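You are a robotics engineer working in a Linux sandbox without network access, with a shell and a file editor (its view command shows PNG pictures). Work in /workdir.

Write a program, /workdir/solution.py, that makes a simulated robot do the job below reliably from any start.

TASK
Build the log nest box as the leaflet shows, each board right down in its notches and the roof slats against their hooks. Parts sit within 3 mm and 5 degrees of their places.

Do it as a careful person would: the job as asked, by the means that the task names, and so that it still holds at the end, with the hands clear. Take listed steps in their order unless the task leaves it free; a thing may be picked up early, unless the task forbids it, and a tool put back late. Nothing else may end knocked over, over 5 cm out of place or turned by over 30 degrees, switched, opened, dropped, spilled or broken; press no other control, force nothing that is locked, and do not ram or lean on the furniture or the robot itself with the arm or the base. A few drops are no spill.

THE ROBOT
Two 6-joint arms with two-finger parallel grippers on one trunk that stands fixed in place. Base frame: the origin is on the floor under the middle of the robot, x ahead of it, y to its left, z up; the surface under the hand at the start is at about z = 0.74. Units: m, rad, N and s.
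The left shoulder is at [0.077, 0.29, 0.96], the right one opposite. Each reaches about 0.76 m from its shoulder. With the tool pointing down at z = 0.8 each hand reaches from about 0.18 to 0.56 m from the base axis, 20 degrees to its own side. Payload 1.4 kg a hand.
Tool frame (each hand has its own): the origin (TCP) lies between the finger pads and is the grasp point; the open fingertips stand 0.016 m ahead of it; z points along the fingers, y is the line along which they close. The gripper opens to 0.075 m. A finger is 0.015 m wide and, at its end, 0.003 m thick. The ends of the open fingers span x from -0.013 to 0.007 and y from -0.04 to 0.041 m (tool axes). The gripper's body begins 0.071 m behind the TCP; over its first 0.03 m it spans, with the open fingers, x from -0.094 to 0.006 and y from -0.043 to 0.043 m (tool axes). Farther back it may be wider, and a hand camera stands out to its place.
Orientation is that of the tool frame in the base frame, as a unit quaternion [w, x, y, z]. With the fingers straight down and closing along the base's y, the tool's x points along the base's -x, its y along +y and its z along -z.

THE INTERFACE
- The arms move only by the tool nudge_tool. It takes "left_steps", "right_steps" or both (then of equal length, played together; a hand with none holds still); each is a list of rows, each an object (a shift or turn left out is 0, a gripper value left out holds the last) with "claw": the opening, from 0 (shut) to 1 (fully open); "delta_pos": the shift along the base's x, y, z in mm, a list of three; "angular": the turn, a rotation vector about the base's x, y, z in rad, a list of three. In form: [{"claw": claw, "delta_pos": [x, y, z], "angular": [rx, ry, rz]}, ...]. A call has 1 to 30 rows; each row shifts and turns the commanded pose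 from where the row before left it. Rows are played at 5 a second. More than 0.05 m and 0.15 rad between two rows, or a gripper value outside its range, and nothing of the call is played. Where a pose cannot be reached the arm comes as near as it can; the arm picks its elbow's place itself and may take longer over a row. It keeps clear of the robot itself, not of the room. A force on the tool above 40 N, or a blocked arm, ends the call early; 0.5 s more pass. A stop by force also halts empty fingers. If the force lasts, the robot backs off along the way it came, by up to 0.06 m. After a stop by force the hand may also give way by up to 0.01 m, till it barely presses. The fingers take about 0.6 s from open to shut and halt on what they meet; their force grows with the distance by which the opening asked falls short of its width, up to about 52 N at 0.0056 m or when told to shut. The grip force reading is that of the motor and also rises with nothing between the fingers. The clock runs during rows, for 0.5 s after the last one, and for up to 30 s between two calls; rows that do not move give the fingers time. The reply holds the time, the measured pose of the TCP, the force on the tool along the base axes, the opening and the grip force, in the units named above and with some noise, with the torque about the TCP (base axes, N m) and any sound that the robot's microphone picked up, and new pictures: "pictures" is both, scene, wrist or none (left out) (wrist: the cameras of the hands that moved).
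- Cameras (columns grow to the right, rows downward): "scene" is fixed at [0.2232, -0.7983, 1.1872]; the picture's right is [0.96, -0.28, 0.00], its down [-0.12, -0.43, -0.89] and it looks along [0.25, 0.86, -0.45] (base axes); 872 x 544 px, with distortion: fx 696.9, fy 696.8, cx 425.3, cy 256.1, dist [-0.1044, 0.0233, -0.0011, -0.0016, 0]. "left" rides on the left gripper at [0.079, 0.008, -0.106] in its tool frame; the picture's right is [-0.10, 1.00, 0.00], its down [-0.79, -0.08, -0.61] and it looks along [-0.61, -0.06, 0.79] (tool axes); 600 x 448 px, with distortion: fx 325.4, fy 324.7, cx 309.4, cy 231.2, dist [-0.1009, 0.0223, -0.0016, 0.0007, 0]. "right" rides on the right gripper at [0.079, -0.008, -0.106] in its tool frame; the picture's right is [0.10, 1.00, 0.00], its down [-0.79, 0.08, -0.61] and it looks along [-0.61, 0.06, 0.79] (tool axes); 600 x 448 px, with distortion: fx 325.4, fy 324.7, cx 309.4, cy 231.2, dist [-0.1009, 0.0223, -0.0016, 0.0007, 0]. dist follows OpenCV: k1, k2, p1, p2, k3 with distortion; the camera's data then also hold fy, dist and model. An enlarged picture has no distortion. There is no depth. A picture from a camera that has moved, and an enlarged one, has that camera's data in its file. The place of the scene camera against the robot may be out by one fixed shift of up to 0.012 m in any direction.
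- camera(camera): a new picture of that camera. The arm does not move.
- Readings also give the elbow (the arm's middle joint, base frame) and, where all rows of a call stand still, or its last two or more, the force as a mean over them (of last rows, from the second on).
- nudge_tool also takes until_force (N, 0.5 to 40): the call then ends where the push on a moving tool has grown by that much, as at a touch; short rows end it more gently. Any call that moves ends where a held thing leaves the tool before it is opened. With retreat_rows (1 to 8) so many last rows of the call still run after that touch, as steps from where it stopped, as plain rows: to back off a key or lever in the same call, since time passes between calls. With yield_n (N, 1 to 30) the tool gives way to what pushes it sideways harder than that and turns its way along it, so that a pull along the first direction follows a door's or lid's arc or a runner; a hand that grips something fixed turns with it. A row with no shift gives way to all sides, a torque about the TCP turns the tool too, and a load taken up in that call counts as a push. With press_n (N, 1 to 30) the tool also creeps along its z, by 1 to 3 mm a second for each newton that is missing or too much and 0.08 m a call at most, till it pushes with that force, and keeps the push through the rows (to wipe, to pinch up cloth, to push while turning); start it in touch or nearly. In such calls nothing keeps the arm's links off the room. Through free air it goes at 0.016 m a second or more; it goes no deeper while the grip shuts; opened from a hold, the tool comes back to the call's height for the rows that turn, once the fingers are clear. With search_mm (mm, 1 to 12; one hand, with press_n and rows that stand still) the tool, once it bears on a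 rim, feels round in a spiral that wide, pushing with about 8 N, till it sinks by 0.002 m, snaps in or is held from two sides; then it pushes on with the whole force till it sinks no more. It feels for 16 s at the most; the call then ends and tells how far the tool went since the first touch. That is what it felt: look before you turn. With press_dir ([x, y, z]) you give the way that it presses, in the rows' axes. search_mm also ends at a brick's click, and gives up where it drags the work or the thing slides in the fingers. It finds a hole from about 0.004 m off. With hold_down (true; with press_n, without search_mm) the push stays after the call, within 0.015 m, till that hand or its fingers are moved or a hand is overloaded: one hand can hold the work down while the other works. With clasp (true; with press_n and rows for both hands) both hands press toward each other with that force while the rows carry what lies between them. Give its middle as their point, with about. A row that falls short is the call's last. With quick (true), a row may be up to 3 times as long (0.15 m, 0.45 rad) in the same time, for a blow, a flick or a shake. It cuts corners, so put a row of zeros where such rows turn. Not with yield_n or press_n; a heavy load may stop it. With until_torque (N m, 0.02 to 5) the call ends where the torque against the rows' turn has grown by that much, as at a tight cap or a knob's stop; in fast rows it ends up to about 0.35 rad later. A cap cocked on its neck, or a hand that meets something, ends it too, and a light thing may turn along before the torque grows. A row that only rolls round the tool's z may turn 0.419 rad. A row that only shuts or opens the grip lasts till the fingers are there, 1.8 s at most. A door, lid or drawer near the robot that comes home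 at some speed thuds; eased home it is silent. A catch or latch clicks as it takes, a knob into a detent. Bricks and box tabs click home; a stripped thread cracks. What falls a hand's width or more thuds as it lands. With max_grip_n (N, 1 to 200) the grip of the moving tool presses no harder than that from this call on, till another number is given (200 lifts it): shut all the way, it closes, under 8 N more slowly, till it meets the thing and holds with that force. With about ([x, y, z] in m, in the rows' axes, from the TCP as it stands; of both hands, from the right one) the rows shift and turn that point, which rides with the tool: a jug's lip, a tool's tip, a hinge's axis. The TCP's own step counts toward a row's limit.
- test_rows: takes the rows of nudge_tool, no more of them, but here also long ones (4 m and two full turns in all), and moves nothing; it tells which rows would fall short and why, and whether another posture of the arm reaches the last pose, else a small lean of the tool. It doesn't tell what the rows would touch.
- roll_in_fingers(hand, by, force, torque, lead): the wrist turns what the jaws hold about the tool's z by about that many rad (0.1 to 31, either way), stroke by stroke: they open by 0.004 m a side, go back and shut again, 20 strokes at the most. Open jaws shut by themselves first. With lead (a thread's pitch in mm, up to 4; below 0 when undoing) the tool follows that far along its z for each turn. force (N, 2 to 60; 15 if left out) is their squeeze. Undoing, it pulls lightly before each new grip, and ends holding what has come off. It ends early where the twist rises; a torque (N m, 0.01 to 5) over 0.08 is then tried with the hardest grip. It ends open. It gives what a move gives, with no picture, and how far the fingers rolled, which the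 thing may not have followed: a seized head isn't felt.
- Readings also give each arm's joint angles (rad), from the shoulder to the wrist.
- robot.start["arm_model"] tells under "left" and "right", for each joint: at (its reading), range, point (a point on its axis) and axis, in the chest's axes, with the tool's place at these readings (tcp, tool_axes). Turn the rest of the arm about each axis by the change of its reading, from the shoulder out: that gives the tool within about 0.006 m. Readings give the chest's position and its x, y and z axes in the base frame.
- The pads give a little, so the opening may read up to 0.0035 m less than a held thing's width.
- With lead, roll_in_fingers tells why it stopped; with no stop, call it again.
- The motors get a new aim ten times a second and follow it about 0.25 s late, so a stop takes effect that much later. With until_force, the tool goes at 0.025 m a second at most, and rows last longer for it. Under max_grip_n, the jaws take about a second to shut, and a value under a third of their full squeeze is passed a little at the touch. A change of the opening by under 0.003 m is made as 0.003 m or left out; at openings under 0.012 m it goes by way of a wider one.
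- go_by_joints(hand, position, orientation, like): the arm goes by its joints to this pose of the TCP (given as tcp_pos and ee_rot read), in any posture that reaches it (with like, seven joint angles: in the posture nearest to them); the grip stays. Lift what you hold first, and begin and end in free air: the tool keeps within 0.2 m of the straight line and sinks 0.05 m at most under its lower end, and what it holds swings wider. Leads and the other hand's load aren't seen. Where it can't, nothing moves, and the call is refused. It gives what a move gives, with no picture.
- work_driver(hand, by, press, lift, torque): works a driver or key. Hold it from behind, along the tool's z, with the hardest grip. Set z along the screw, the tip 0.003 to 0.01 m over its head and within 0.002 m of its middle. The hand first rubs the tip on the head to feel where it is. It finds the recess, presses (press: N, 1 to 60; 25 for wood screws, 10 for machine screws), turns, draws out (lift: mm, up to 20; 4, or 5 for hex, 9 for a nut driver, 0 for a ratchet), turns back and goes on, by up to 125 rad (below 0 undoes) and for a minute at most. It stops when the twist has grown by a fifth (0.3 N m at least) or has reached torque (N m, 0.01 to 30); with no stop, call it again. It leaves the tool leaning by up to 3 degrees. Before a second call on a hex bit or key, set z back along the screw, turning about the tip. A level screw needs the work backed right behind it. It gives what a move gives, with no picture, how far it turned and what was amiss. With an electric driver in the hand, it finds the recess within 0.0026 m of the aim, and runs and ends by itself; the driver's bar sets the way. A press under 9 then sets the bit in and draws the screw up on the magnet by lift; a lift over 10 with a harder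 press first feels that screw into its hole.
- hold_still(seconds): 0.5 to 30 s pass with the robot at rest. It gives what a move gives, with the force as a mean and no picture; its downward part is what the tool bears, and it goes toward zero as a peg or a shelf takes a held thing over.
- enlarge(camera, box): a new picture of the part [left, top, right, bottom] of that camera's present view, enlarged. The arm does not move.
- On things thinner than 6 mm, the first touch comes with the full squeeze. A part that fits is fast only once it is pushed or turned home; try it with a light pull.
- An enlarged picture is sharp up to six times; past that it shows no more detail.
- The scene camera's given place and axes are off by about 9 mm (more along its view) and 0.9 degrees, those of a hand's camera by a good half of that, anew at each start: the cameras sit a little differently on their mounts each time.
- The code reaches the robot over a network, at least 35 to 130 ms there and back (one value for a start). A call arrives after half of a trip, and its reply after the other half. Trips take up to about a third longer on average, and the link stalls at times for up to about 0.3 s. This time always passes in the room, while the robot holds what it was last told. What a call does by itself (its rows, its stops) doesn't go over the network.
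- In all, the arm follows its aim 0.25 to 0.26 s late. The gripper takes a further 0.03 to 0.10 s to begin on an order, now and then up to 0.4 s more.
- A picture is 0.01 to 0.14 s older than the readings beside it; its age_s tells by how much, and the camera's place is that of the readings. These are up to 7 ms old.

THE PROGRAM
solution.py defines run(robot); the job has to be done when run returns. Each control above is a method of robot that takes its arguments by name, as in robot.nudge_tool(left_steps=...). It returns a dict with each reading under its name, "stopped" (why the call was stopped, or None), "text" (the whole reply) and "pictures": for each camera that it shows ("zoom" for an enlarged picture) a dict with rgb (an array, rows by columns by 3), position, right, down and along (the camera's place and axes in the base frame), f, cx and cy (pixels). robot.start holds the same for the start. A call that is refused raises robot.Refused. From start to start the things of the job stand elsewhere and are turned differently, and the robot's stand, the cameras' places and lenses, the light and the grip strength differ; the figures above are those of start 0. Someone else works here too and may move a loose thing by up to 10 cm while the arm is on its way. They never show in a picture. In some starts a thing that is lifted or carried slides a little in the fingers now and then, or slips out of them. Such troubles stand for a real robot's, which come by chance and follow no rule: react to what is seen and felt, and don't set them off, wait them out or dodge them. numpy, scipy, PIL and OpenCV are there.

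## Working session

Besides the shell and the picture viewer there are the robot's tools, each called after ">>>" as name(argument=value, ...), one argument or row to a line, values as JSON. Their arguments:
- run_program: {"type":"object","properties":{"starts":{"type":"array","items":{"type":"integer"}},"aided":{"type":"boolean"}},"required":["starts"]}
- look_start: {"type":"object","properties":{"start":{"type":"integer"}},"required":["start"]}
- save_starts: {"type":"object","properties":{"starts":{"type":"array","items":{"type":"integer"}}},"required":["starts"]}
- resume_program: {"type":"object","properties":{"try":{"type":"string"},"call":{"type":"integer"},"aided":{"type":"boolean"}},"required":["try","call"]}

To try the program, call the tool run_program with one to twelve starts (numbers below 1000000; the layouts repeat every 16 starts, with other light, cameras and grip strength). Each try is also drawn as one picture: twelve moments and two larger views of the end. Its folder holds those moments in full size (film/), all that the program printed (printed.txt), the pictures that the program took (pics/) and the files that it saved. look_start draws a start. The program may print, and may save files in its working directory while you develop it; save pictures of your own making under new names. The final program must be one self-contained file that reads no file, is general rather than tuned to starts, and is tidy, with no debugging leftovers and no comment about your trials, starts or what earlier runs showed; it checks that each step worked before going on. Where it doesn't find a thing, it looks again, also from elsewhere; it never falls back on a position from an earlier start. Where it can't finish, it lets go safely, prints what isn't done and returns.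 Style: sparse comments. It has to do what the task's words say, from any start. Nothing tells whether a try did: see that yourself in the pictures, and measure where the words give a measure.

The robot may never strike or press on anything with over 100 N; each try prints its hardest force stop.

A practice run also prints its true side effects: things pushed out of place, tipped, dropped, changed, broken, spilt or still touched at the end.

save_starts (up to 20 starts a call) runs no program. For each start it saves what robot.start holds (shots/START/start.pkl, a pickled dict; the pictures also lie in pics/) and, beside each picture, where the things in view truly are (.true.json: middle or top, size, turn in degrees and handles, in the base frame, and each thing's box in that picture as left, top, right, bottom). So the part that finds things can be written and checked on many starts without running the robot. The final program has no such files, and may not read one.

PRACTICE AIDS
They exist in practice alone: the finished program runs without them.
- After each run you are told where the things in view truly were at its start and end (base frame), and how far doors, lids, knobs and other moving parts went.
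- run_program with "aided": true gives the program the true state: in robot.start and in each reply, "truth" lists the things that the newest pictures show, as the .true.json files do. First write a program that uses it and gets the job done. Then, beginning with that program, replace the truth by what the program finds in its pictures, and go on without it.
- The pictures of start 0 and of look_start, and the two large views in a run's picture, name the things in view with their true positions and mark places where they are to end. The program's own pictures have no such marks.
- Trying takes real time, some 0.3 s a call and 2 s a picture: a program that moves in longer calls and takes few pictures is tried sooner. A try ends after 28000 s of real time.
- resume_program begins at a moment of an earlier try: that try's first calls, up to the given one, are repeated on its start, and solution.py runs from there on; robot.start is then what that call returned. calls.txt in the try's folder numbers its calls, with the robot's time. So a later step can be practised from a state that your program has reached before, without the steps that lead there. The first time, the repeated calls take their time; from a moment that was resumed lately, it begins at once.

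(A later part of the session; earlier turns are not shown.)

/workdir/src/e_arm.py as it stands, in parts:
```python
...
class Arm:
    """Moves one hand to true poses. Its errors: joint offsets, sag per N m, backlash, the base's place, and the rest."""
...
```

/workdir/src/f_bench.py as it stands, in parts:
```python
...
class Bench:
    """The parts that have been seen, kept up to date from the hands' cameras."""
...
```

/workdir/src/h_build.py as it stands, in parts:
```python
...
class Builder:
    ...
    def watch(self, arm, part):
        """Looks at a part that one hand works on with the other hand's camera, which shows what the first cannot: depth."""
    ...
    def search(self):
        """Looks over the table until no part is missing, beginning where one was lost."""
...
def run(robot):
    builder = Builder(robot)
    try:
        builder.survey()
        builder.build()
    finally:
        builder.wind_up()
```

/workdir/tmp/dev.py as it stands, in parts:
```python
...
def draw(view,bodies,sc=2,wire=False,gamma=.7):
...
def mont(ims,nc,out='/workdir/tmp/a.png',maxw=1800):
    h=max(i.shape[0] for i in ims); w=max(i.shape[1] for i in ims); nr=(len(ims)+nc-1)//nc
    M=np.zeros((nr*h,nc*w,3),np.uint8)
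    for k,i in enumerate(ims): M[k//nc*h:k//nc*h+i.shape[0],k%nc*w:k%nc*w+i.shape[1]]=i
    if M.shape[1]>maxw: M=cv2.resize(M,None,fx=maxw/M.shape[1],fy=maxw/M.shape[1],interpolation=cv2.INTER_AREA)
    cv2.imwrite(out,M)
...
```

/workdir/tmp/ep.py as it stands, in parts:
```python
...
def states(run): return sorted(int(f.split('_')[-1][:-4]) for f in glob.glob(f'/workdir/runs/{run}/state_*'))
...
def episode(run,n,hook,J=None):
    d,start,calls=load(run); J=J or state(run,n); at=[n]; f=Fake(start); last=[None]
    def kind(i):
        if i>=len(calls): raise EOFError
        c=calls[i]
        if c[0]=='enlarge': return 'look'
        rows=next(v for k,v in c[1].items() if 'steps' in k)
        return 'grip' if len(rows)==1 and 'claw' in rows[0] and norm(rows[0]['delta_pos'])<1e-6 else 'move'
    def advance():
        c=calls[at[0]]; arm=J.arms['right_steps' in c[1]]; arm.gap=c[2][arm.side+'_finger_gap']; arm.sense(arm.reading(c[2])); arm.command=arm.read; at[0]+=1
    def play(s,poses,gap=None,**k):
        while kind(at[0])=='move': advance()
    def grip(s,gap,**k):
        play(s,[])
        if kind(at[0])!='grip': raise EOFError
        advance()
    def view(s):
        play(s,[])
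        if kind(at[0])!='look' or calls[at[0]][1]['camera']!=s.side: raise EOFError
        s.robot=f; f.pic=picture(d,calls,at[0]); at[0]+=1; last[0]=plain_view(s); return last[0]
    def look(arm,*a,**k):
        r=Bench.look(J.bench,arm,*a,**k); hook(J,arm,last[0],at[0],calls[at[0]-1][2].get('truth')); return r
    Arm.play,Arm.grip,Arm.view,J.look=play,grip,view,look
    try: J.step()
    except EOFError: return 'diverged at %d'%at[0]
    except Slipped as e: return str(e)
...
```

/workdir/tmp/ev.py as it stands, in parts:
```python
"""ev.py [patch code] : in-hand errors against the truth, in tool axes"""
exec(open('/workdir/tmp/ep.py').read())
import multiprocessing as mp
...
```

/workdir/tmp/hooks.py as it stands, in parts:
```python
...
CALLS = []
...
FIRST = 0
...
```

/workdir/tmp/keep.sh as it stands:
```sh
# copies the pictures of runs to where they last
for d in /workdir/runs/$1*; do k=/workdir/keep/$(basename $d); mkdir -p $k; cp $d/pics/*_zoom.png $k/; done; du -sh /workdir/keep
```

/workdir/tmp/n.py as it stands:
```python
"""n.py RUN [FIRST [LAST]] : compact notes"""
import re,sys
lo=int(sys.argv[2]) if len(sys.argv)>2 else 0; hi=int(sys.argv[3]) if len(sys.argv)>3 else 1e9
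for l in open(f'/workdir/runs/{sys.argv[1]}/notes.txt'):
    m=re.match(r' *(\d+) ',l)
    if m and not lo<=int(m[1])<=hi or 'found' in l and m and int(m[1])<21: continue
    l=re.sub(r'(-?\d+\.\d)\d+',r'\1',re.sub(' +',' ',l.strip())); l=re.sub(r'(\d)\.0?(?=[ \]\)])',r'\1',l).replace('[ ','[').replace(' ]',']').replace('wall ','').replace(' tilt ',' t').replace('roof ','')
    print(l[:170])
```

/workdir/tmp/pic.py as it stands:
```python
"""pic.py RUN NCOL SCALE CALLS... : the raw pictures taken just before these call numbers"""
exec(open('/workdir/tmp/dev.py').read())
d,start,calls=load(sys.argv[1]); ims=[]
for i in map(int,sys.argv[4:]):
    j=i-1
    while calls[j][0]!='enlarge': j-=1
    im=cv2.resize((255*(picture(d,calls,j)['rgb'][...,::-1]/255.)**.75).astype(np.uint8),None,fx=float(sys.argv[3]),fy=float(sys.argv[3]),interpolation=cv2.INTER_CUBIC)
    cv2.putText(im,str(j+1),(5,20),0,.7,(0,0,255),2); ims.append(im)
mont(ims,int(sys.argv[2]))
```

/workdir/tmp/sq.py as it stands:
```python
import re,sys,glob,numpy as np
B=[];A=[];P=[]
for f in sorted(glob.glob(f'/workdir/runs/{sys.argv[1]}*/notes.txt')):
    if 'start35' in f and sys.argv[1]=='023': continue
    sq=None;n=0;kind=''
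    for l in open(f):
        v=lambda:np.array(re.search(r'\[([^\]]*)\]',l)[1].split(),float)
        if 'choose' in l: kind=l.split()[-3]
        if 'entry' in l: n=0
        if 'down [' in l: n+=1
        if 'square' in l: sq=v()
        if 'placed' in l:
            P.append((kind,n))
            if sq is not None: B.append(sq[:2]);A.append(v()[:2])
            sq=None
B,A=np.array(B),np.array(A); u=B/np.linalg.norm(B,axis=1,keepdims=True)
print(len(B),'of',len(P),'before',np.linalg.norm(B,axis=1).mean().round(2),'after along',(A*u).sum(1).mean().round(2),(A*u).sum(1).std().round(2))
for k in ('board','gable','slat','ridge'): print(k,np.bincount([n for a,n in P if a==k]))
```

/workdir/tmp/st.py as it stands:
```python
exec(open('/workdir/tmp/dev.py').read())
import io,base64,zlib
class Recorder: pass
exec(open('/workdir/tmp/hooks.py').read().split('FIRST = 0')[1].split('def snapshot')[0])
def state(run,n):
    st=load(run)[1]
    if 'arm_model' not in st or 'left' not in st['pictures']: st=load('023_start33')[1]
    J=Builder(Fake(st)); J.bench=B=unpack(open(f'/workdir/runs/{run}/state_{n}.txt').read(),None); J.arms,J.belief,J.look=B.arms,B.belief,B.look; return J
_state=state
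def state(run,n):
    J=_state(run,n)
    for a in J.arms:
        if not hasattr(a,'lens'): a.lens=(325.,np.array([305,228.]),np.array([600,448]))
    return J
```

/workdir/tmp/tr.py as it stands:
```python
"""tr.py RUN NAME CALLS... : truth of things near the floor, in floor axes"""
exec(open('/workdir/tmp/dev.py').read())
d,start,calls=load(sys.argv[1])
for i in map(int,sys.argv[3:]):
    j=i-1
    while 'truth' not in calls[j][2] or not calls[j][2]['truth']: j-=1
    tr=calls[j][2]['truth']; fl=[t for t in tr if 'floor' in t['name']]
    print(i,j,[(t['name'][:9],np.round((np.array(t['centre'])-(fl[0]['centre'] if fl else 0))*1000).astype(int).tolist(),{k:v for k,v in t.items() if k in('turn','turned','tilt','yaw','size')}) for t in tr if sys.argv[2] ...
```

>>> run_program(
  starts=[43,46,47,38,41],
  aided=true,
)

```text
start 43: the program ran to its end; ended at 693 s after 441 calls; force stops 0; side effects: nest ridge is still touched; picture: runs/027_start43/film.png
truly, at the start (base frame, m): nest box floor middle [0.476, -0.09, 0.767], turned -121.0 degrees; notched wall board middle [0.391, 0.119, 0.77], turned -7.0 degrees; notched wall board middle [0.562, 0.098, 0.77], turned -7.0 degrees; notched wall board middle [0.397, 0.164, 0.77], turned -7.0 degrees; notched wall board middle [0.568, 0.143, 0.77], turned -7.0 degrees; notched wall board middle [0.402, 0.209, 0.77], turned -7.0 degrees; notched wall board middle [0.573, 0.188, 0.77], turned -7.0 degrees; notched wall board middle [0.408, 0.253, 0.77], turned -7.0 degrees; notched wall board middle [0.578, 0.233, 0.77], turned -7.0 degrees; notched wall board middle [0.413, 0.298, 0.77], turned -7.0 degrees; notched wall board middle [0.584, 0.277, 0.77], turned -7.0 degrees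; entrance gable middle [0.331, -0.397, 0.781], turned -7.0 degrees; plain gable middle [0.498, -0.417, 0.781], turned -7.0 degrees; green roof slat middle [0.35, -0.228, 0.757], turned -97.0 degrees; green roof slat middle [0.519, -0.249, 0.757], turned -97.0 degrees; green roof slat middle [0.341, -0.308, 0.757], turned -97.0 degrees
truly, at the end (base frame, m): nest box floor middle [0.477, -0.091, 0.767], turned -121.0 degrees; notched wall board middle [0.521, -0.118, 0.805], turned 59.0 degrees; notched wall board middle [0.503, -0.046, 0.785], turned -31.0 degrees; notched wall board middle [0.432, -0.064, 0.805], turned -121.0 degrees; notched wall board middle [0.45, -0.135, 0.785], turned -31.0 degrees; notched wall board middle [0.432, -0.065, 0.845], turned 59.0 degrees; notched wall board middle [0.503, -0.047, 0.825], turned -31.0 degrees; notched wall board middle [0.521, -0.118, 0.845], turned 59.0 degrees; notched wall board middle [0.45, -0.136, 0.825], turned -31.0 degrees; notched wall board middle [0.45, -0.137, 0.865], turned -31.0 degrees; notched wall board middle [0.503, -0.047, 0.865], turned -31.0 degrees; entrance gable middle [0.432, -0.066, 0.896], turned 59.0 degrees; plain gable middle [0.521, -0.119, 0.896], turned 59.0 degrees; green roof slat middle [0.446, -0.142, 0.895], turned -121.0 degrees; green roof slat middle [0.506, -0.043, 0.895], turned 59.0 degrees; green roof slat middle [0.464, -0.116, 0.917], turned -121.0 degrees
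a roof slat slipped out of the right hand
the ridge would not go down
there is no room to lay the ridge down
there is no room to lay the ridge down
there is no room to lay the ridge down
there is no room to lay the ridge down
there is no room to lay the ridge down
there is no room to lay the ridge down
there is no room to lay the ridge down
there is no room to lay the ridge down
there is no room to lay the ridge down
there is no room to lay the ridge down
there is no room to lay the ridge down
there is no room to lay the ridge down
Not in place: 1 roof slat, 1 ridge
calls 441, real 1881 s, in calls 1673 s

start 46: the program ran to its end; ended at 652 s after 393 calls; force stops 0; side effects: none; picture: runs/027_start46/film.png
truly, at the start (base frame, m): nest box floor middle [0.485, 0.046, 0.767], turned -89.0 degrees; notched wall board middle [0.362, 0.22, 0.77], turned 1.0 degrees; notched wall board middle [0.534, 0.222, 0.77], turned 1.0 degrees; notched wall board middle [0.362, 0.265, 0.77], turned 1.0 degrees; notched wall board middle [0.534, 0.267, 0.77], turned 1.0 degrees; notched wall board middle [0.362, 0.31, 0.77], turned 1.0 degrees; notched wall board middle [0.534, 0.312, 0.77], turned 1.0 degrees; notched wall board middle [0.361, 0.355, 0.77], turned 1.0 degrees; notched wall board middle [0.533, 0.357, 0.77], turned 1.0 degrees; notched wall board middle [0.361, 0.4, 0.77], turned 1.0 degrees; notched wall board middle [0.533, 0.402, 0.77], turned 1.0 degrees; entrance gable middle [0.369, -0.3, 0.781], turned 1.0 degrees; plain gable middle [0.537, -0.298, 0.781], turned 1.0 degrees; green roof slat middle [0.367, -0.13, 0.757], turned -89.0 degrees; green roof slat middle [0.537, -0.128, 0.757], turned -89.0 degrees; green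 roof slat middle [0.368, -0.21, 0.757], turned -89.0 degrees
truly, at the end (base frame, m): nest box floor middle [0.486, 0.046, 0.767], turned -90.0 degrees; notched wall board middle [0.486, 0.098, 0.785], turned 0.0 degrees; notched wall board middle [0.486, -0.006, 0.785], turned 1.0 degrees; notched wall board middle [0.538, 0.046, 0.805], turned -90.0 degrees; notched wall board middle [0.434, 0.045, 0.805], turned -90.0 degrees; notched wall board middle [0.487, -0.006, 0.825], turned 1.0 degrees; notched wall board middle [0.486, 0.098, 0.825], turned 1.0 degrees; notched wall board middle [0.539, 0.047, 0.845], turned -90.0 degrees; notched wall board middle [0.435, 0.045, 0.845], turned -90.0 degrees; notched wall board middle [0.487, -0.006, 0.865], turned 1.0 degrees; notched wall board middle [0.487, 0.098, 0.865], turned 1.0 degrees; entrance gable middle [0.387, -0.074, 0.781], turned -180.0 degrees; plain gable middle [0.435, 0.045, 0.896], turned 90.0 degrees; green roof slat middle [0.367, -0.13, 0.757], turned -89.0 degrees; green roof slat middle [0.537, -0.128, 0.757], turned -89.0 degrees; green roof slat middle [0.368, -0.21, 0.757], turned -89.0 degrees
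no clear way for the left hand
no clear way for the left hand
no clear way for the left hand
the gable would not go down
no clear way for the left hand
Not in place: 1 gable, 4 roof slat, 1 ridge
calls 393, real 1711 s, in calls 1404 s

start 47: the program ran to its end; ended at 926 s after 610 calls; force stops 0; side effects: none; picture: runs/027_start47/film.png
truly, at the start (base frame, m): nest box floor middle [0.462, 0.015, 0.767], turned 100.0 degrees; notched wall board middle [0.331, 0.167, 0.77], turned 15.0 degrees; notched wall board middle [0.497, 0.211, 0.77], turned 15.0 degrees; notched wall board middle [0.32, 0.211, 0.77], turned 15.0 degrees; notched wall board middle [0.486, 0.255, 0.77], turned 15.0 degrees; notched wall board middle [0.308, 0.254, 0.77], turned 15.0 degrees; notched wall board middle [0.474, 0.298, 0.77], turned 15.0 degrees; notched wall board middle [0.297, 0.298, 0.77], turned 15.0 degrees; notched wall board middle [0.463, 0.342, 0.77], turned 15.0 degrees; notched wall board middle [0.285, 0.341, 0.77], turned 15.0 degrees; notched wall board middle [0.451, 0.385, 0.77], turned 15.0 degrees; entrance gable middle [0.466, -0.335, 0.781], turned 15.0 degrees; plain gable middle [0.629, -0.292, 0.781], turned 15.0 degrees; green roof slat middle [0.422, -0.171, 0.757], turned -75.0 degrees; green roof slat middle [0.586, -0.127, 0.757], turned -75.0 degrees; green roof slat middle [0.442, -0.248, 0.757], turned -75.0 degrees
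truly, at the end (base frame, m): nest box floor middle [0.465, 0.014, 0.767], turned 100.0 degrees; notched wall board middle [0.456, 0.065, 0.785], turned 10.0 degrees; notched wall board middle [0.475, -0.038, 0.785], turned 10.0 degrees; notched wall board middle [0.415, 0.004, 0.845], turned -80.0 degrees; notched wall board middle [0.517, 0.023, 0.805], turned -80.0 degrees; notched wall board middle [0.415, 0.004, 0.805], turned -80.0 degrees; notched wall board middle [0.475, -0.038, 0.825], turned 10.0 degrees; notched wall board middle [0.458, 0.065, 0.864], turned 10.0 degrees; notched wall board middle [0.518, 0.022, 0.845], turned -80.0 degrees; notched wall board middle [0.457, 0.064, 0.825], turned 10.0 degrees; notched wall board middle [0.476, -0.038, 0.864], turned 10.0 degrees; entrance gable middle [0.416, 0.005, 0.896], turned 100.0 degrees; plain gable middle [0.518, 0.022, 0.896], turned -80.0 degrees; green roof slat middle [0.479, -0.044, 0.895], turned -80.0 degrees; green roof slat middle [0.458, 0.071, 0.895], turned 100.0 degrees; green roof slat middle [0.473, -0.013, 0.917], turned -80.0 degrees
the ridge would not go down
the ridge would not go down
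the ridge would not go down
the ridge or the house is not where it should be
the ridge or the house is not where it should be
The nest box is built.
calls 610, real 2838 s, in calls 2642 s

start 38: the program ran to its end; ended at 688 s after 461 calls; force stops 0; side effects: none; picture: runs/027_start38/film.png
truly, at the start (base frame, m): nest box floor middle [0.46, -0.041, 0.767], turned -48.0 degrees; notched wall board middle [0.356, 0.166, 0.77], turned -7.0 degrees; notched wall board middle [0.527, 0.144, 0.77], turned -7.0 degrees; notched wall board middle [0.362, 0.211, 0.77], turned -7.0 degrees; notched wall board middle [0.533, 0.189, 0.77], turned -7.0 degrees; notched wall board middle [0.368, 0.256, 0.77], turned -7.0 degrees; notched wall board middle [0.538, 0.233, 0.77], turned -7.0 degrees; notched wall board middle [0.374, 0.3, 0.77], turned -7.0 degrees; notched wall board middle [0.544, 0.278, 0.77], turned -7.0 degrees; notched wall board middle [0.38, 0.345, 0.77], turned -7.0 degrees; notched wall board middle [0.55, 0.323, 0.77], turned -7.0 degrees; entrance gable middle [0.29, -0.349, 0.781], turned -7.0 degrees; plain gable middle [0.457, -0.371, 0.781], turned -7.0 degrees; green roof slat middle [0.311, -0.181, 0.757], turned -97.0 degrees; green roof slat middle [0.48, -0.203, 0.757], turned -97.0 degrees; green roof slat middle [0.301, -0.26, 0.757], turned -97.0 degrees
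truly, at the end (base frame, m): nest box floor middle [0.444, -0.004, 0.767], turned -98.0 degrees; notched wall board middle [0.451, 0.048, 0.785], turned -8.0 degrees; notched wall board middle [0.437, -0.055, 0.785], turned -8.0 degrees; notched wall board middle [0.496, -0.011, 0.805], turned -98.0 degrees; notched wall board middle [0.393, 0.004, 0.805], turned -98.0 degrees; notched wall board middle [0.452, 0.048, 0.825], turned -8.0 degrees; notched wall board middle [0.438, -0.055, 0.825], turned -8.0 degrees; notched wall board middle [0.497, -0.011, 0.845], turned -98.0 degrees; notched wall board middle [0.394, 0.003, 0.845], turned -98.0 degrees; notched wall board middle [0.452, 0.048, 0.864], turned -8.0 degrees; notched wall board middle [0.438, -0.055, 0.864], turned -8.0 degrees; entrance gable middle [0.497, -0.011, 0.896], turned 82.0 degrees; plain gable middle [0.394, 0.003, 0.896], turned 82.0 degrees; green roof slat middle [0.455, 0.054, 0.895], turned -98.0 degrees; green roof slat middle [0.437, -0.061, 0.895], turned -98.0 degrees; green roof slat middle [0.449, 0.023, 0.917], turned 82.0 degrees
the wall board or the house is not where it should be
The nest box is built.
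calls 461, real 1621 s, in calls 1477 s

start 41: the program ran to its end; ended at 608 s after 415 calls; force stops 0; side effects: none; picture: runs/027_start41/film.png
truly, at the start (base frame, m): nest box floor middle [0.416, -0.029, 0.767], turned -84.0 degrees; notched wall board middle [0.276, 0.132, 0.77], turned 6.0 degrees; notched wall board middle [0.447, 0.151, 0.77], turned 6.0 degrees; notched wall board middle [0.271, 0.176, 0.77], turned 6.0 degrees; notched wall board middle [0.442, 0.195, 0.77], turned 6.0 degrees; notched wall board middle [0.266, 0.221, 0.77], turned 6.0 degrees; notched wall board middle [0.437, 0.24, 0.77], turned 6.0 degrees; notched wall board middle [0.261, 0.266, 0.77], turned 6.0 degrees; notched wall board middle [0.432, 0.285, 0.77], turned 6.0 degrees; notched wall board middle [0.256, 0.311, 0.77], turned 6.0 degrees; notched wall board middle [0.427, 0.33, 0.77], turned 6.0 degrees; entrance gable middle [0.336, -0.385, 0.781], turned 6.0 degrees; plain gable middle [0.503, -0.366, 0.781], turned 6.0 degrees; green roof slat middle [0.316, -0.216, 0.757], turned -84.0 degrees; green roof slat middle [0.485, -0.197, 0.757], turned -84.0 degrees; green roof slat middle [0.324, -0.326, 0.757], turned -94.0 degrees
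truly, at the end (base frame, m): nest box floor middle [0.416, -0.029, 0.767], turned -84.0 degrees; notched wall board middle [0.422, -0.082, 0.825], turned 6.0 degrees; notched wall board middle [0.411, 0.022, 0.785], turned 6.0 degrees; notched wall board middle [0.423, -0.081, 0.864], turned -174.0 degrees; notched wall board middle [0.422, -0.081, 0.785], turned 6.0 degrees; notched wall board middle [0.364, -0.036, 0.805], turned -84.0 degrees; notched wall board middle [0.468, -0.024, 0.805], turned -84.0 degrees; notched wall board middle [0.41, 0.022, 0.825], turned 6.0 degrees; notched wall board middle [0.365, -0.036, 0.845], turned -84.0 degrees; notched wall board middle [0.411, 0.022, 0.864], turned 6.0 degrees; notched wall board middle [0.468, -0.024, 0.845], turned -84.0 degrees; entrance gable middle [0.469, -0.024, 0.896], turned -84.0 degrees; plain gable middle [0.365, -0.035, 0.896], turned 96.0 degrees; green roof slat middle [0.422, -0.087, 0.895], turned -84.0 degrees; green roof slat middle [0.412, 0.029, 0.895], turned 96.0 degrees; green roof slat middle [0.419, -0.056, 0.917], turned -84.0 degrees
The nest box is built.
calls 415, real 1492 s, in calls 1360 s
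```

```bash
cd /workdir && export OMP_NUM_THREADS=1 && rm -rf keep/025* && sh tmp/keep.sh 027; python tmp/sq.py 027; python tmp/sq.py 026; grep -c "watch False" runs/027*/notes.txt; cat > tmp/w.py <<'E'
"""w.py RUN FIRST LAST : compact notes without the routine lines"""
import subprocess,sys,re
L=subprocess.run(['python','/workdir/tmp/n.py']+sys.argv[1:],capture_output=True,text=True).stdout.splitlines(); n=0
for l in L:
    if re.search(r'square|outlook| gap ',l): continue
    if 'entry' in l or 'TROUBLE' in l or 'placed' in l: n=0
    n+='down [' in l
    if n>3 and ('watch' in l or 'down [' in l and n%3): continue
    print(re.sub(r' play .*| moved .*| tool .*| clock.*','',l)[:110])
E
python tmp/w.py 027_start47 370 | head -120
```

```text
919M	/workdir/keep
24 of 78 before 1.13 after along 0.01 0.5
board [ 0 41  6  3]
gable [0 7 1 0 0 0 0 0 0 1]
slat [ 0 16]
ridge [0 1 1 0 0 0 0 1]
60 of 129 before 1.4 after along 0.26 0.59
board [ 0 78  4  0  1  1  0  1]
gable [ 0 12  2]
slat [ 0 19  4  0  0  0  0  0  0  0  1]
ridge [0 1 3 0 0 0 0 2]
runs/027_start38/notes.txt:0
runs/027_start41/notes.txt:1
runs/027_start43/notes.txt:0
runs/027_start46/notes.txt:0
runs/027_start47/notes.txt:0
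370 take left slat (322.9 106.6 975.7 | 102.9 t5.4)
380 watch True [-1.9 0.1 0.8 -0.1 0 0]
382 entry True True off [-0.2 7 24.4]
386 watch True [0.5 0.7 -0.1 -0.1 0 -0]
386 down [2.5 0.1 0.7] [-0.5 -0.1 -0.8]
390 watch True [-0.2 -0.8 -0 0.1 0 -0]
390 placed [-2.9 -0 0.8] [0.4 -0.1 -0.4] 0 (473.5 18.4 749.5 | 101.2 t0.2)
390 choose slat 7 0.2
392 take right slat (459.1 -244.8 754 | -164 t0.1)
401 watch True [-0.1 -0 0.4 0.3 0.1 -0]
403 entry True True off [-0.9 2 28.3]
407 watch True [0 0.2 0 0 0 -0.1]
407 down [1.6 0.9 0.9] [0.4 -0.2 -0.1]
411 watch True [-0 -0.2 0 -0 0 0]
411 placed [1.7 0.3 0.8] [0.2 -0.1 -0.5] 0 (473.9 19.7 749.5 | 101.1 t0.2)
411 choose ridge 8 0.8
414 take left ridge (295.7 126 750.3 | 100.3 t0.4)
422 watch True [-0.5 0.1 0.3 -0.2 0.1 0]
424 refind floor (474 20.1 749.5 | 101.2 t0.3) 149.2 236.4
424 entry True True off [-1 3 17.8]
426 refind floor (474 19.8 749.4 | 101.2 t0.3) 166.1 254.6
428 watch True [-0.1 0.2 -0 0 0 0.1]
428 down [0.5 1 11.4] [-1.2 0 0.1]
430 refind floor (474.9 19.5 749.4 | 101.5 t0.2) 177.8 267.4
431 watch True [-0.2 -0.3 -0.1 -0.1 0 0]
431 down [0 -0 3] [-0 -0.4 -0]
433 refind floor (474.5 20.1 749.4 | 101.6 t0.3) 178.5 271.4
434 watch True [0.1 -0.1 -0 -0.1 0 -0]
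434 down [0.1 0 3.1] [0 -0.6 0]
436 refind floor (474 19.5 749.3 | 101.6 t0.2) 176.8 273.7
437 watch True [-0.2 0.1 0 -0 0 0]
439 refind floor (474.5 19 749.4 | 101.8 t0.3) 174.9 265.4
442 refind floor (474.3 19.4 749.4 | 101.8 t0.3) 167.9 268.8
443 down [-0.2 -0.1 3.3] [-0.4 -0.8 -0]
448 refind floor (474.3 19.4 749.5 | 101.7 t0.3) 172.5 270.3
451 refind floor (475.3 20.4 749.4 | 101.7 t0.3) 173.8 271.1
452 down [0.1 -0 3] [-0 -0.1 -0]
454 refind floor (474.2 20.2 749.3 | 101.7 t0.4) 168.2 269.5
457 refind floor (473.9 19.7 749.3 | 101.6 t0.3) 166 259.0
459 TROUBLE the ridge would not go down
463 watch True [-0.1 0.1 -0.1 -0 0 0]
465 refind floor (474.5 19.7 749.5 | 101.7 t0.1) 152.2 231.6
465 entry True True off [0.4 4.4 18.4]
467 refind floor (474.9 19.2 749.4 | 101.7 t0.1) 168.3 257.5
469 watch True [0 0.2 -0 -0 0 0.1]
469 down [0.6 3.3 11.4] [-0.5 -0.1 0.1]
472 watch True [-0.1 -0.1 -0 0 0 -0]
472 down [0.7 2.5 11.3] [-0.2 -0.1 0.3]
475 watch True [0.2 -0.1 -0 -0 0 -0]
475 down [0.3 0.9 11.3] [-0 -0 0]
477 refind floor (475.2 18.1 749.3 | 101.8 t0.2) 171.5 256.0
478 watch True [-0.2 0.3 -0 0 0 0]
480 refind floor (475.5 18.9 749.4 | 102 t0.3) 179.4 279.0
483 refind ridge (476.4 16.4 916.2 | 11.1 t2) 63.2 95.0
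484 down [-0.4 -0 7.2] [0 1.7 -0]
493 down [-0.4 0.2 3.6] [0.7 -0.3 0]
500 TROUBLE the ridge would not go down
504 watch True [-0.1 0.1 -0.1 -0 0 0]
506 entry True False off [-1.1 3.2 17]
510 watch True [0 0.4 0 -0.2 0 0]
510 down [0.7 1.5 11.4] [-1 -0.2 0.1]
513 watch True [0.1 -0.6 -0 -0.2 0 -0]
513 down [0.8 2.3 11.4] [0.1 -0.2 0.3]
516 watch True [-0.1 0.2 0 -0.1 0 0]
516 down [0.5 2.2 11.3] [0.4 -0.2 0.3]
519 watch True [0.5 -0.3 -0 -0.2 0 -0]
525 down [-0.6 0 4.1] [-0 -0.5 0]
534 down [-0.2 -0.1 3.8] [-0 0.5 -0]
536 refind slat (485.1 -6.8 916.8 | 12.3 t35.1) 42.6 49.5
536 refind ridge (482.6 17.7 914.1 | 11.3 t3.7) 58.9 92.5
539 refind ridge (483.1 19 914.3 | 11.6 t3.6) 55.8 93.1
539 refind ridge (483 19 914.3 | 11.6 t3.6) 56 93.7
541 TROUBLE the ridge would not go down
549 set down (447.8 -150.3 750.3 | -0.2 t0.3) (445 -150 750 | 0 t0)
549 choose ridge 8 1.1
552 take right ridge (447.4 -150.1 750.3 | -0.3 t0.2)
560 watch True [-0.5 -0.1 0.3 -0 0.1 -0]
562 refind floor (477.7 18.2 749.4 | 101.8 t0.2) 138.4 241.7
562 refind floor (477.7 18.2 749.4 | 101.8 t0.2) 138.3 241.7
562 entry True False off [-1.6 -1.1 21.9]
562 TROUBLE the ridge or the house is not where it should be
562 inspect [485.5 -6.9 916.1] left (438.3 -2.4 1016.3 | 23.3 t23.6)
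570 watch True [-0.7 -0.1 0.1 0 0.1 0]
572 refind floor (477.8 18.3 749.4 | 101.7 t0.2) 150 251.6
572 refind floor (477.8 18.3 749.4 | 101.7 t0.2) 150 251.5
572 entry True False off [-1.4 -0.4 20.1]
572 TROUBLE the ridge or the house is not where it should be
572 inspect [485.5 -6.8 916] left (432.3 -24.5 1019 | 31.2 t27.9)
583 set down (442.5 -196.8 751 | -39.9 t0.7) (445 -200 750 | -40 t0)
583 choose ridge 8 3.4
585 take right ridge (442.4 -196.8 750.8 | -40 t0.6)
593 watch True [-0.5 -0 0.3 -0 0 0]
595 entry True False off [-1.1 0 19.3]
599 watch True [-0.2 0.2 -0 0 -0 -0.1]
599 down [0 -0.1 1.2] [0 -0.1 -0.2]
604 watch True [-0.2 -0.2 0 0 0 0.2]
604 placed [-0.8 0.8 1.3] [0.1 0 -0.5] 0 (478.2 18.3 749.4 | 101.5 t0.2)
604 inspect [484.4 -11.7 899.2] right (481.8 -60.2 1009 | 96.5 t22.3)
607 inspect [472.5 47.3 899.4] right (472.8 -21.2 1024.1 | 105.6 t30.6)
609 end [-0.2 -1 0.5] [-0.7 -1.1 0.8] [-2.9 0.7 0.6] [1.3 0.1 1.4] [-2.4 0.4 0.7] [2.5 1 1.8] [-0.8 0.7 1.3]
```

```bash
cd /workdir && export OMP_NUM_THREADS=1 && grep -h " end " runs/02[5-7]*/notes.txt | sed 's/  */ /g; s/\([0-9]\.[0-9]\)[0-9]/\1/g'; python tmp/pic.py 027_start47 3 1.2 422 431 599 430 562 604
```

```text
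374 end [-0.5 -0.9 0.5] [ 0.1 -1.2 0.8 ] [-0.2 0.3 -0.8] [1.6 0.5 0.6] [-0.6 0.4 -0.0] [0.5 0.2 1.0] [-1.3 0.7 -0.0]
351 end [0.2 0.2 0.6] [0.1 0.1 0.2] [-1.0 0.3 0.7] [1.4 0.5 0.5] [-0.3 0.2 0.8] [-1.7 0.3 0.5] [0.3 0.1 0.9]
478 end [-2.4 -0.1 0.8] [ 0.1 -0.1 0.6] [-1.5 1.0 -0.4 ] [-1.1 -0.5 1.4] [-3.3 -0.8 -1.0] [-0.3 0.1 1.5] [0.0 1.6 0.5 ]
368 end [-0.1 -1.0 0.2] [ 0.4 -0.8 0.1] [-0.7 0.0 0.3] [0.6 0.5 0.2] [-0.9 -0.6 -0.1] [2.4 1.8 0.7] [-0.4 0.0 0.9]
371 end [0.3 0.7 0.0] [-0.1 0.2 0.9] [ 0.3 -0.2 0.3] [-1.5 0.5 0.6] [ 4.8 -1.4 -1.5] [-2.0 -0.0 0.0] [ 0.3 -0.1 0.8]
345 end [0.2 1.5 0.3] [-0.1 0.3 0.4] [0.3 0.2 0.1] [-0.9 0.9 0.3] [0.4 0.1 0.3] [-0.8 0.3 0.4] [ 1.9 -0.3 -0.0]
364 REACH row 5 (row 5: joint 4 at its end (1 is at the shoulder); short by 0.02 m and 0.07 rad)
521 end [-0.4 -0.7 0.5] [ 0.6 -0.9 0.4] [-1.0 0.3 0.6] [0.3 0.7 0.3 ] [-2.1 -0.6 0.0] [-0.2 0.3 0.6 ] [-1.8 0.1 2.2]
408 end [ 1.4 -0.4 1.0] [ 0.3 -1.1 0.4] [-1.5 -0.4 1.2] [1.8 1.4 0.2] [ 0.0 -0.3 1.1] [-0.4 1.1 0.5] [-0.9 -0.6 1.0]
399 end [0.4 0.4 0.8] [ 0.5 -0.0 0.5 ] [-0.4 -0.2 0.6] [0.6 0.7 0.3] [1.4 0.1 0.7] [-3.4 0.5 2.8 ] [-0.0 -1.3 1.6]
405 end [0.5 0.4 0.8] [ 0.5 -0.0 0.4] [-0.4 -0.3 0.7] [0.6 0.7 0.3] [1.4 0.1 0.7] [-3.4 0.5 2.7] [ 0.0 -0.9 1.7]
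460 end [ 0.8 -0.5 0.6] [ 0.5 -0.6 0.8] [-1.2 -0.5 1.1] [-0.8 1.5 0.5] [ 0.5 -0.4 1.5] [1.0 1.2 0.3] [-0.5 -1.0 1.4]
414 end [0.2 0.5 0.6 ] [1.1 0.0 0.3] [-0.7 -0. 1.1] [-1.3 0.7 0.0] [-0.3 -0.5 0.7] [-1.2 0.3 0.1 ] [ 0.6 -0.2 0.8]
609 end [-0.2 -1.0 0.5 ] [-0.7 -1.1 0.8] [-2.9 0.7 0.6 ] [1.3 0.1 1.4] [-2.4 0.4 0.7] [2.5 1.0 1.8 ] [-0.8 0.7 1.3]
```

View /workdir/tmp/a.png

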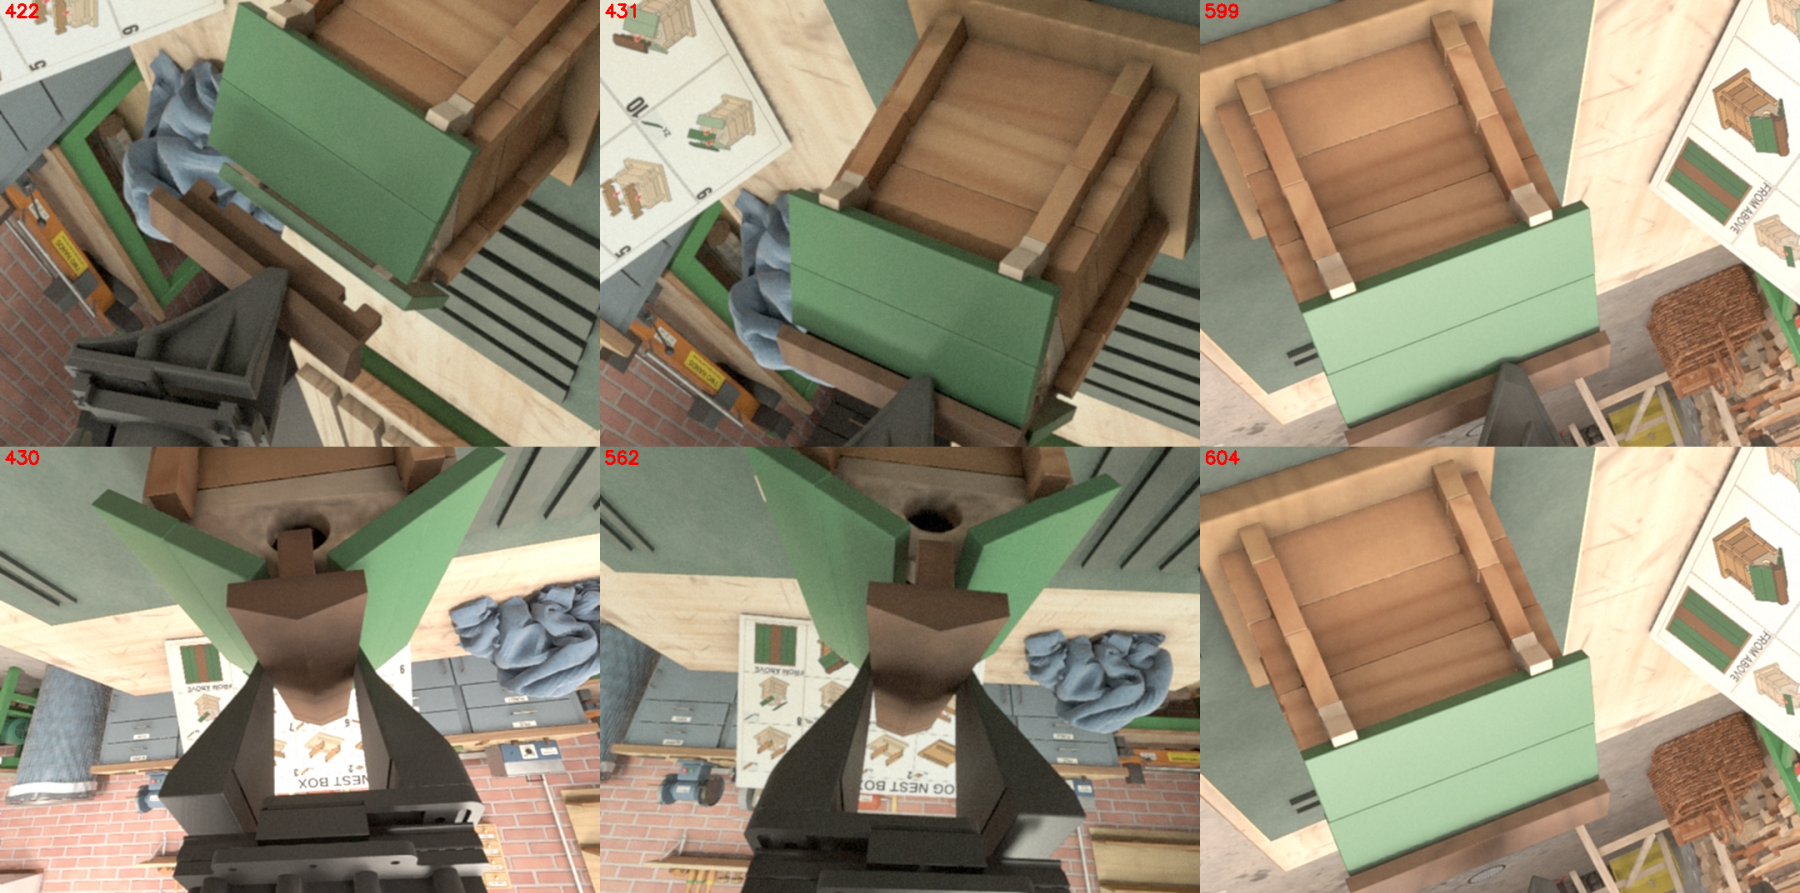

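```bash
cd /workdir && export OMP_NUM_THREADS=1 && ls runs/027_start43 | grep -v state; python tmp/w.py 027_start43 300 | grep -v "watch True\|no room" | head -70; python tmp/w.py 027_start46 225 | grep -v "take\|choose" | head -40
```

```text
calls.txt
film
film.png
log.pkl
notes.txt
pics
printed.txt
solution.py
301 entry True True off [-2.4 8.4 21.3]
305 down [2.1 -2.9 1.2] [-0.4 -1 -0.2]
309 placed [-2.3 0.9 0.4] [0.4 0.6 0.6] 0 (489.7 -89.7 749.5 | 59.4 t0.1)
309 choose slat 6 0.0
311 take right slat (364.7 -228.1 754.3 | -6.6 t0.1)
322 entry True True off [2.2 -0.9 29.5]
326 down [0.8 1 -1.3] [0 -0 0.2]
330 placed [0.4 1.4 0] [1.1 0.2 0.1] 0 (490 -89.8 749.5 | 59.2 t0.1)
330 choose slat 7 6.8
332 take right slat (524.8 -327.3 754.1 | -6.5 t0.1)
341 take left slat (315.8 -55.7 951.8 | 83.2 t3.5)
353 entry True True off [-2.2 5.4 21.7]
357 down [2 -0.9 1.6] [-0.4 -1.2 -0.5]
361 placed [-1.3 -0.2 1.2] [0.4 0.5 0.3] 0 (490.3 -89.9 749.5 | 59.2 t0.1)
361 choose slat 7 0.2
363 take right slat (355.7 -307.8 754.1 | -6.6 t0.1)
367 STOPPED stopped in row 4 (right hand): the held thing left the tool; the commanded pose is now the measure
367 lost slat (353.8 -307.6 795.9 | -6.5 t0.4)
367 TROUBLE a slat slipped out of the right hand
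367 inspect [353.8 -307.5 750] right (375.1 -293.3 870.6 | -142.5 t11.8)
370 found slat (350.5 -307.8 754 | -5.8 t0) 49.8 0
370 choose slat 7 0.2
372 take right slat (350.8 -307.9 754 | -5.8 t0.1)
382 entry True True off [-0.1 -0.1 29.1]
385 down [1.1 1.1 0.3] [0.3 0.1 -0]
389 placed [1 0.7 0.5] [0 0.1 0.2] 0 (490.1 -89.2 749.5 | 58.9 t0.1)
389 choose ridge 8 2.0
392 take left ridge (348.1 -50 750.6 | -96.6 t0.2)
402 entry True False off [-1.6 -3.4 16.2]
406 down [2.2 -3.2 11] [-0.4 -0.2 -0.1]
409 down [2.3 -3 11.3] [-0.7 -0.4 -0.2]
411 refind floor (490.5 -90 749.5 | 59.2 t0.1) 181.4 273.6
412 down [3.8 -2.1 11.2] [-0.8 -0.4 0]
414 refind floor (489.7 -89.9 749.5 | 59.2 t0) 195.1 285.9
417 refind floor (490.2 -90.9 749.5 | 59.3 t0.1) 190.9 287.0
417 refind ridge (493.7 -94.3 920.6 | -30.1 t0.9) 49.7 78.1
417 refind ridge (493.6 -94.2 920.6 | -30.1 t0.9) 49.8 78.1
420 refind floor (490.3 -90.8 749.7 | 59.4 t0.1) 197.1 301.9
420 refind ridge (493.7 -94 921.1 | -29.8 t1.1) 46.2 66.5
421 down [3.4 -1.6 11.8] [-1 -0.4 0.3]
423 refind floor (490.3 -90.5 749.7 | 59.8 t0.1) 163.7 269.6
423 refind floor (490.3 -90.5 749.7 | 59.8 t0.1) 163.6 269.6
426 refind floor (490 -91.7 749.7 | 59.7 t0.1) 160.6 269.2
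426 refind floor (490 -91.7 749.7 | 59.7 t0.1) 160.5 269.2
429 refind floor (489.9 -90.8 749.7 | 59.8 t0.1) 164.1 272.2
429 refind floor (489.9 -90.8 749.7 | 59.8 t0.1) 164 272.2
429 refind slat (463.4 -141.2 893 | -30.4 t35.5) 23.3 31.9
430 down [1.2 -1.4 10.3] [-0.7 -1.4 0.6]
432 refind floor (490.2 -91.1 749.7 | 59.7 t0.1) 174.3 270.0
432 refind ridge (497.8 -96.4 931.6 | -29.9 t8.8) 27.6 105.0
432 refind ridge (498.2 -96.7 931.5 | -29.8 t9) 26.9 105.1
435 refind floor (489.7 -92.1 749.7 | 59.5 t0.2) 130.6 226.0
435 refind floor (489.7 -92.1 749.7 | 59.5 t0.2) 130 225.0
437 TROUBLE the ridge would not go down
437 inspect [479 -113.2 915.8] right (454.1 -104 1027 | -36.2 t12.1)
440 refind slat (511.5 -49.3 919.7 | -30.2 t41.3) 29.4 43.0
226 set down (370.7 -75.8 750.5 | -0.3 t0.4) (370 -75 750 | 0 t0)
232 TROUBLE no clear way for the left hand
232 TROUBLE no clear way for the left hand
232 TROUBLE no clear way for the left hand
240 set down (319.9 226.7 750.2 | 80 t0.2) (320 225 750 | 80 t0)
250 watch True [0.7 0 0.7 0 -1.5 -0]
252 entry True True off [2.4 0.8 28.2]
255 watch True [0.3 -0.1 0.1 0.1 -0 0.1]
255 down [-0.5 0 4.9] [-0.7 1.6 0.2]
258 watch True [0.3 -0 0.1 0.1 -0 0]
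258 down [-0.5 0.1 5.4] [-0.1 1.3 0.2]
261 watch True [0 0 0 0.1 -0 -0]
261 down [-0.3 0 5.3] [-0.2 1.3 0.1]
264 watch True [-0.1 0.1 -0 0.1 -0 0]
270 down [0 -0 5.3] [-0.3 1.6 0.1]
279 down [0 -0.1 5] [-1.1 1.9 0]
286 TROUBLE the gable would not go down
293 set down (317.2 225.2 751.6 | -80.1 t0.1) (320 225 750 | -80 t0)
306 refind gable (307.4 306.6 754.7 | 83.1 t3.5) 21.5 73.6
306 lost gable (322.8 302.1 757.6 | 80.2 t0.5)
306 set down (322.8 302.1 757.6 | 80.2 t0.5) (320 300 750 | 80 t0)
306 inspect [322.7 302.1 750] left (324.1 342.7 867.5 | -90 t15.6)
309 inspect [270 280 750] left (274.7 331.8 868.9 | -98.4 t21.1)
311 found gable (307.8 303.7 759.3 | -98.1 t83.1) 20.8 0
311 inspect [420 280 750] left (417.9 329.2 873.2 | -85 t19.8)
313 inspect [270 420 750] left (266 466.5 869.5 | -79 t18.6)
315 inspect [420 420 750] left (400.1 462.3 870.5 | -59.2 t18.7)
317 inspect [270 140 750] left (285.5 183.6 869.1 | -104.7 t18.5)
319 inspect [420 140 750] left (428.8 181.9 870 | -95.4 t16.8)
321 inspect [570 280 750] left (540.7 326.9 869.4 | -55 t22.7)
323 inspect [570 420 750] left (559.1 434.4 868.2 | -46.2 t4.3)
325 inspect [570 140 750] left (557.7 187 868.3 | -71.6 t19.5)
327 inspect [270 0 750] left (289 41 869.7 | -113.7 t17.9)
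329 inspect [420 0 750] right (385.1 9.5 869.1 | -14.8 t18.6)
333 inspect [570 0 750] right (512.2 6.2 944.1 | -37.5 t25.3)
335 refind gable (443.6 45.4 865.9 | 89.7 t0.1) 25.4 28.1
335 inspect [270 -140 750] right (269 -116.6 869.9 | -72.2 t12)
337 inspect [442.1 46 865.8] right (404.9 60.2 960.5 | -33.3 t21.1)
346 TROUBLE no clear way for the left hand
354 set down (372.4 251.9 764 | -120 t89.8) (370 250 756 | -120 t90)
```

```bash
cd /workdir && export OMP_NUM_THREADS=1 && python tmp/tr.py 027_start46 entrance 250 255 258 279; cat > tmp/ov.py <<'E'
"""ov.py NCOL SCALE RUN CALLS... [RUN CALLS...] : pictures with the fitted edges, replayed with the present src"""
exec(open('/workdir/tmp/ep.py').read())
ims=[];jobs={}
for a in sys.argv[3:]:
    if 'start' in a: run=a
    else: jobs.setdefault((run,max(n for n in states(run) if n<int(a))),[]).append(int(a))
for (run,n),want in jobs.items():
    def hook(J,arm,v,i,truth):
        if i in want: im=draw(v,J.bench.parts,float(sys.argv[2])); cv2.putText(im,str(i),(5,20),0,.7,(0,0,255),2); ims.append(im)
        if i>=max(want): raise EOFError
    print(episode(run,n,hook))
mont(ims,int(sys.argv[1]))
E
python - <<'E'
s=open('/workdir/tmp/ep.py').read()
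s=s.replace("    Arm.play,Arm.grip,Arm.view,J.look=play,grip,view,look","""    def watch(arm,*a,**k):
        r=Bench.watch(J.bench,arm,*a,**k); hook(J,arm,last[0],at[0],calls[at[0]-1][2].get('truth')); return r
    Arm.play,Arm.grip,Arm.view,J.look,J.bench.watch=play,grip,view,look,watch""").replace("def view(s):","def view(s,spot=None):")
open('/workdir/tmp/ep.py','w').write(s)
E
python tmp/ov.py 2 1.5 027_start46 254 255 027_start43 405 406
```

```text
250 249 [('entrance ', [52, 5, 174], {'size': [0.161, 0.012, 0.063], 'yaw': -89.0, 'tilt': 0})] F [[-1.0, 0.6, 0.4], [2.5, -2.6, 2.0]]
255 254 [('entrance ', [53, -2, 131], {'size': [0.161, 0.012, 0.063], 'yaw': -89.0, 'tilt': 2})] F [None, None]
258 257 [('entrance ', [54, -3, 131], {'size': [0.161, 0.012, 0.063], 'yaw': -90.0, 'tilt': 2})] F [None, None]
279 278 [('entrance ', [53, -1, 131], {'size': [0.161, 0.012, 0.063], 'yaw': -91.0, 'tilt': 1})] F [None, None]
diverged at 255
diverged at 406
```

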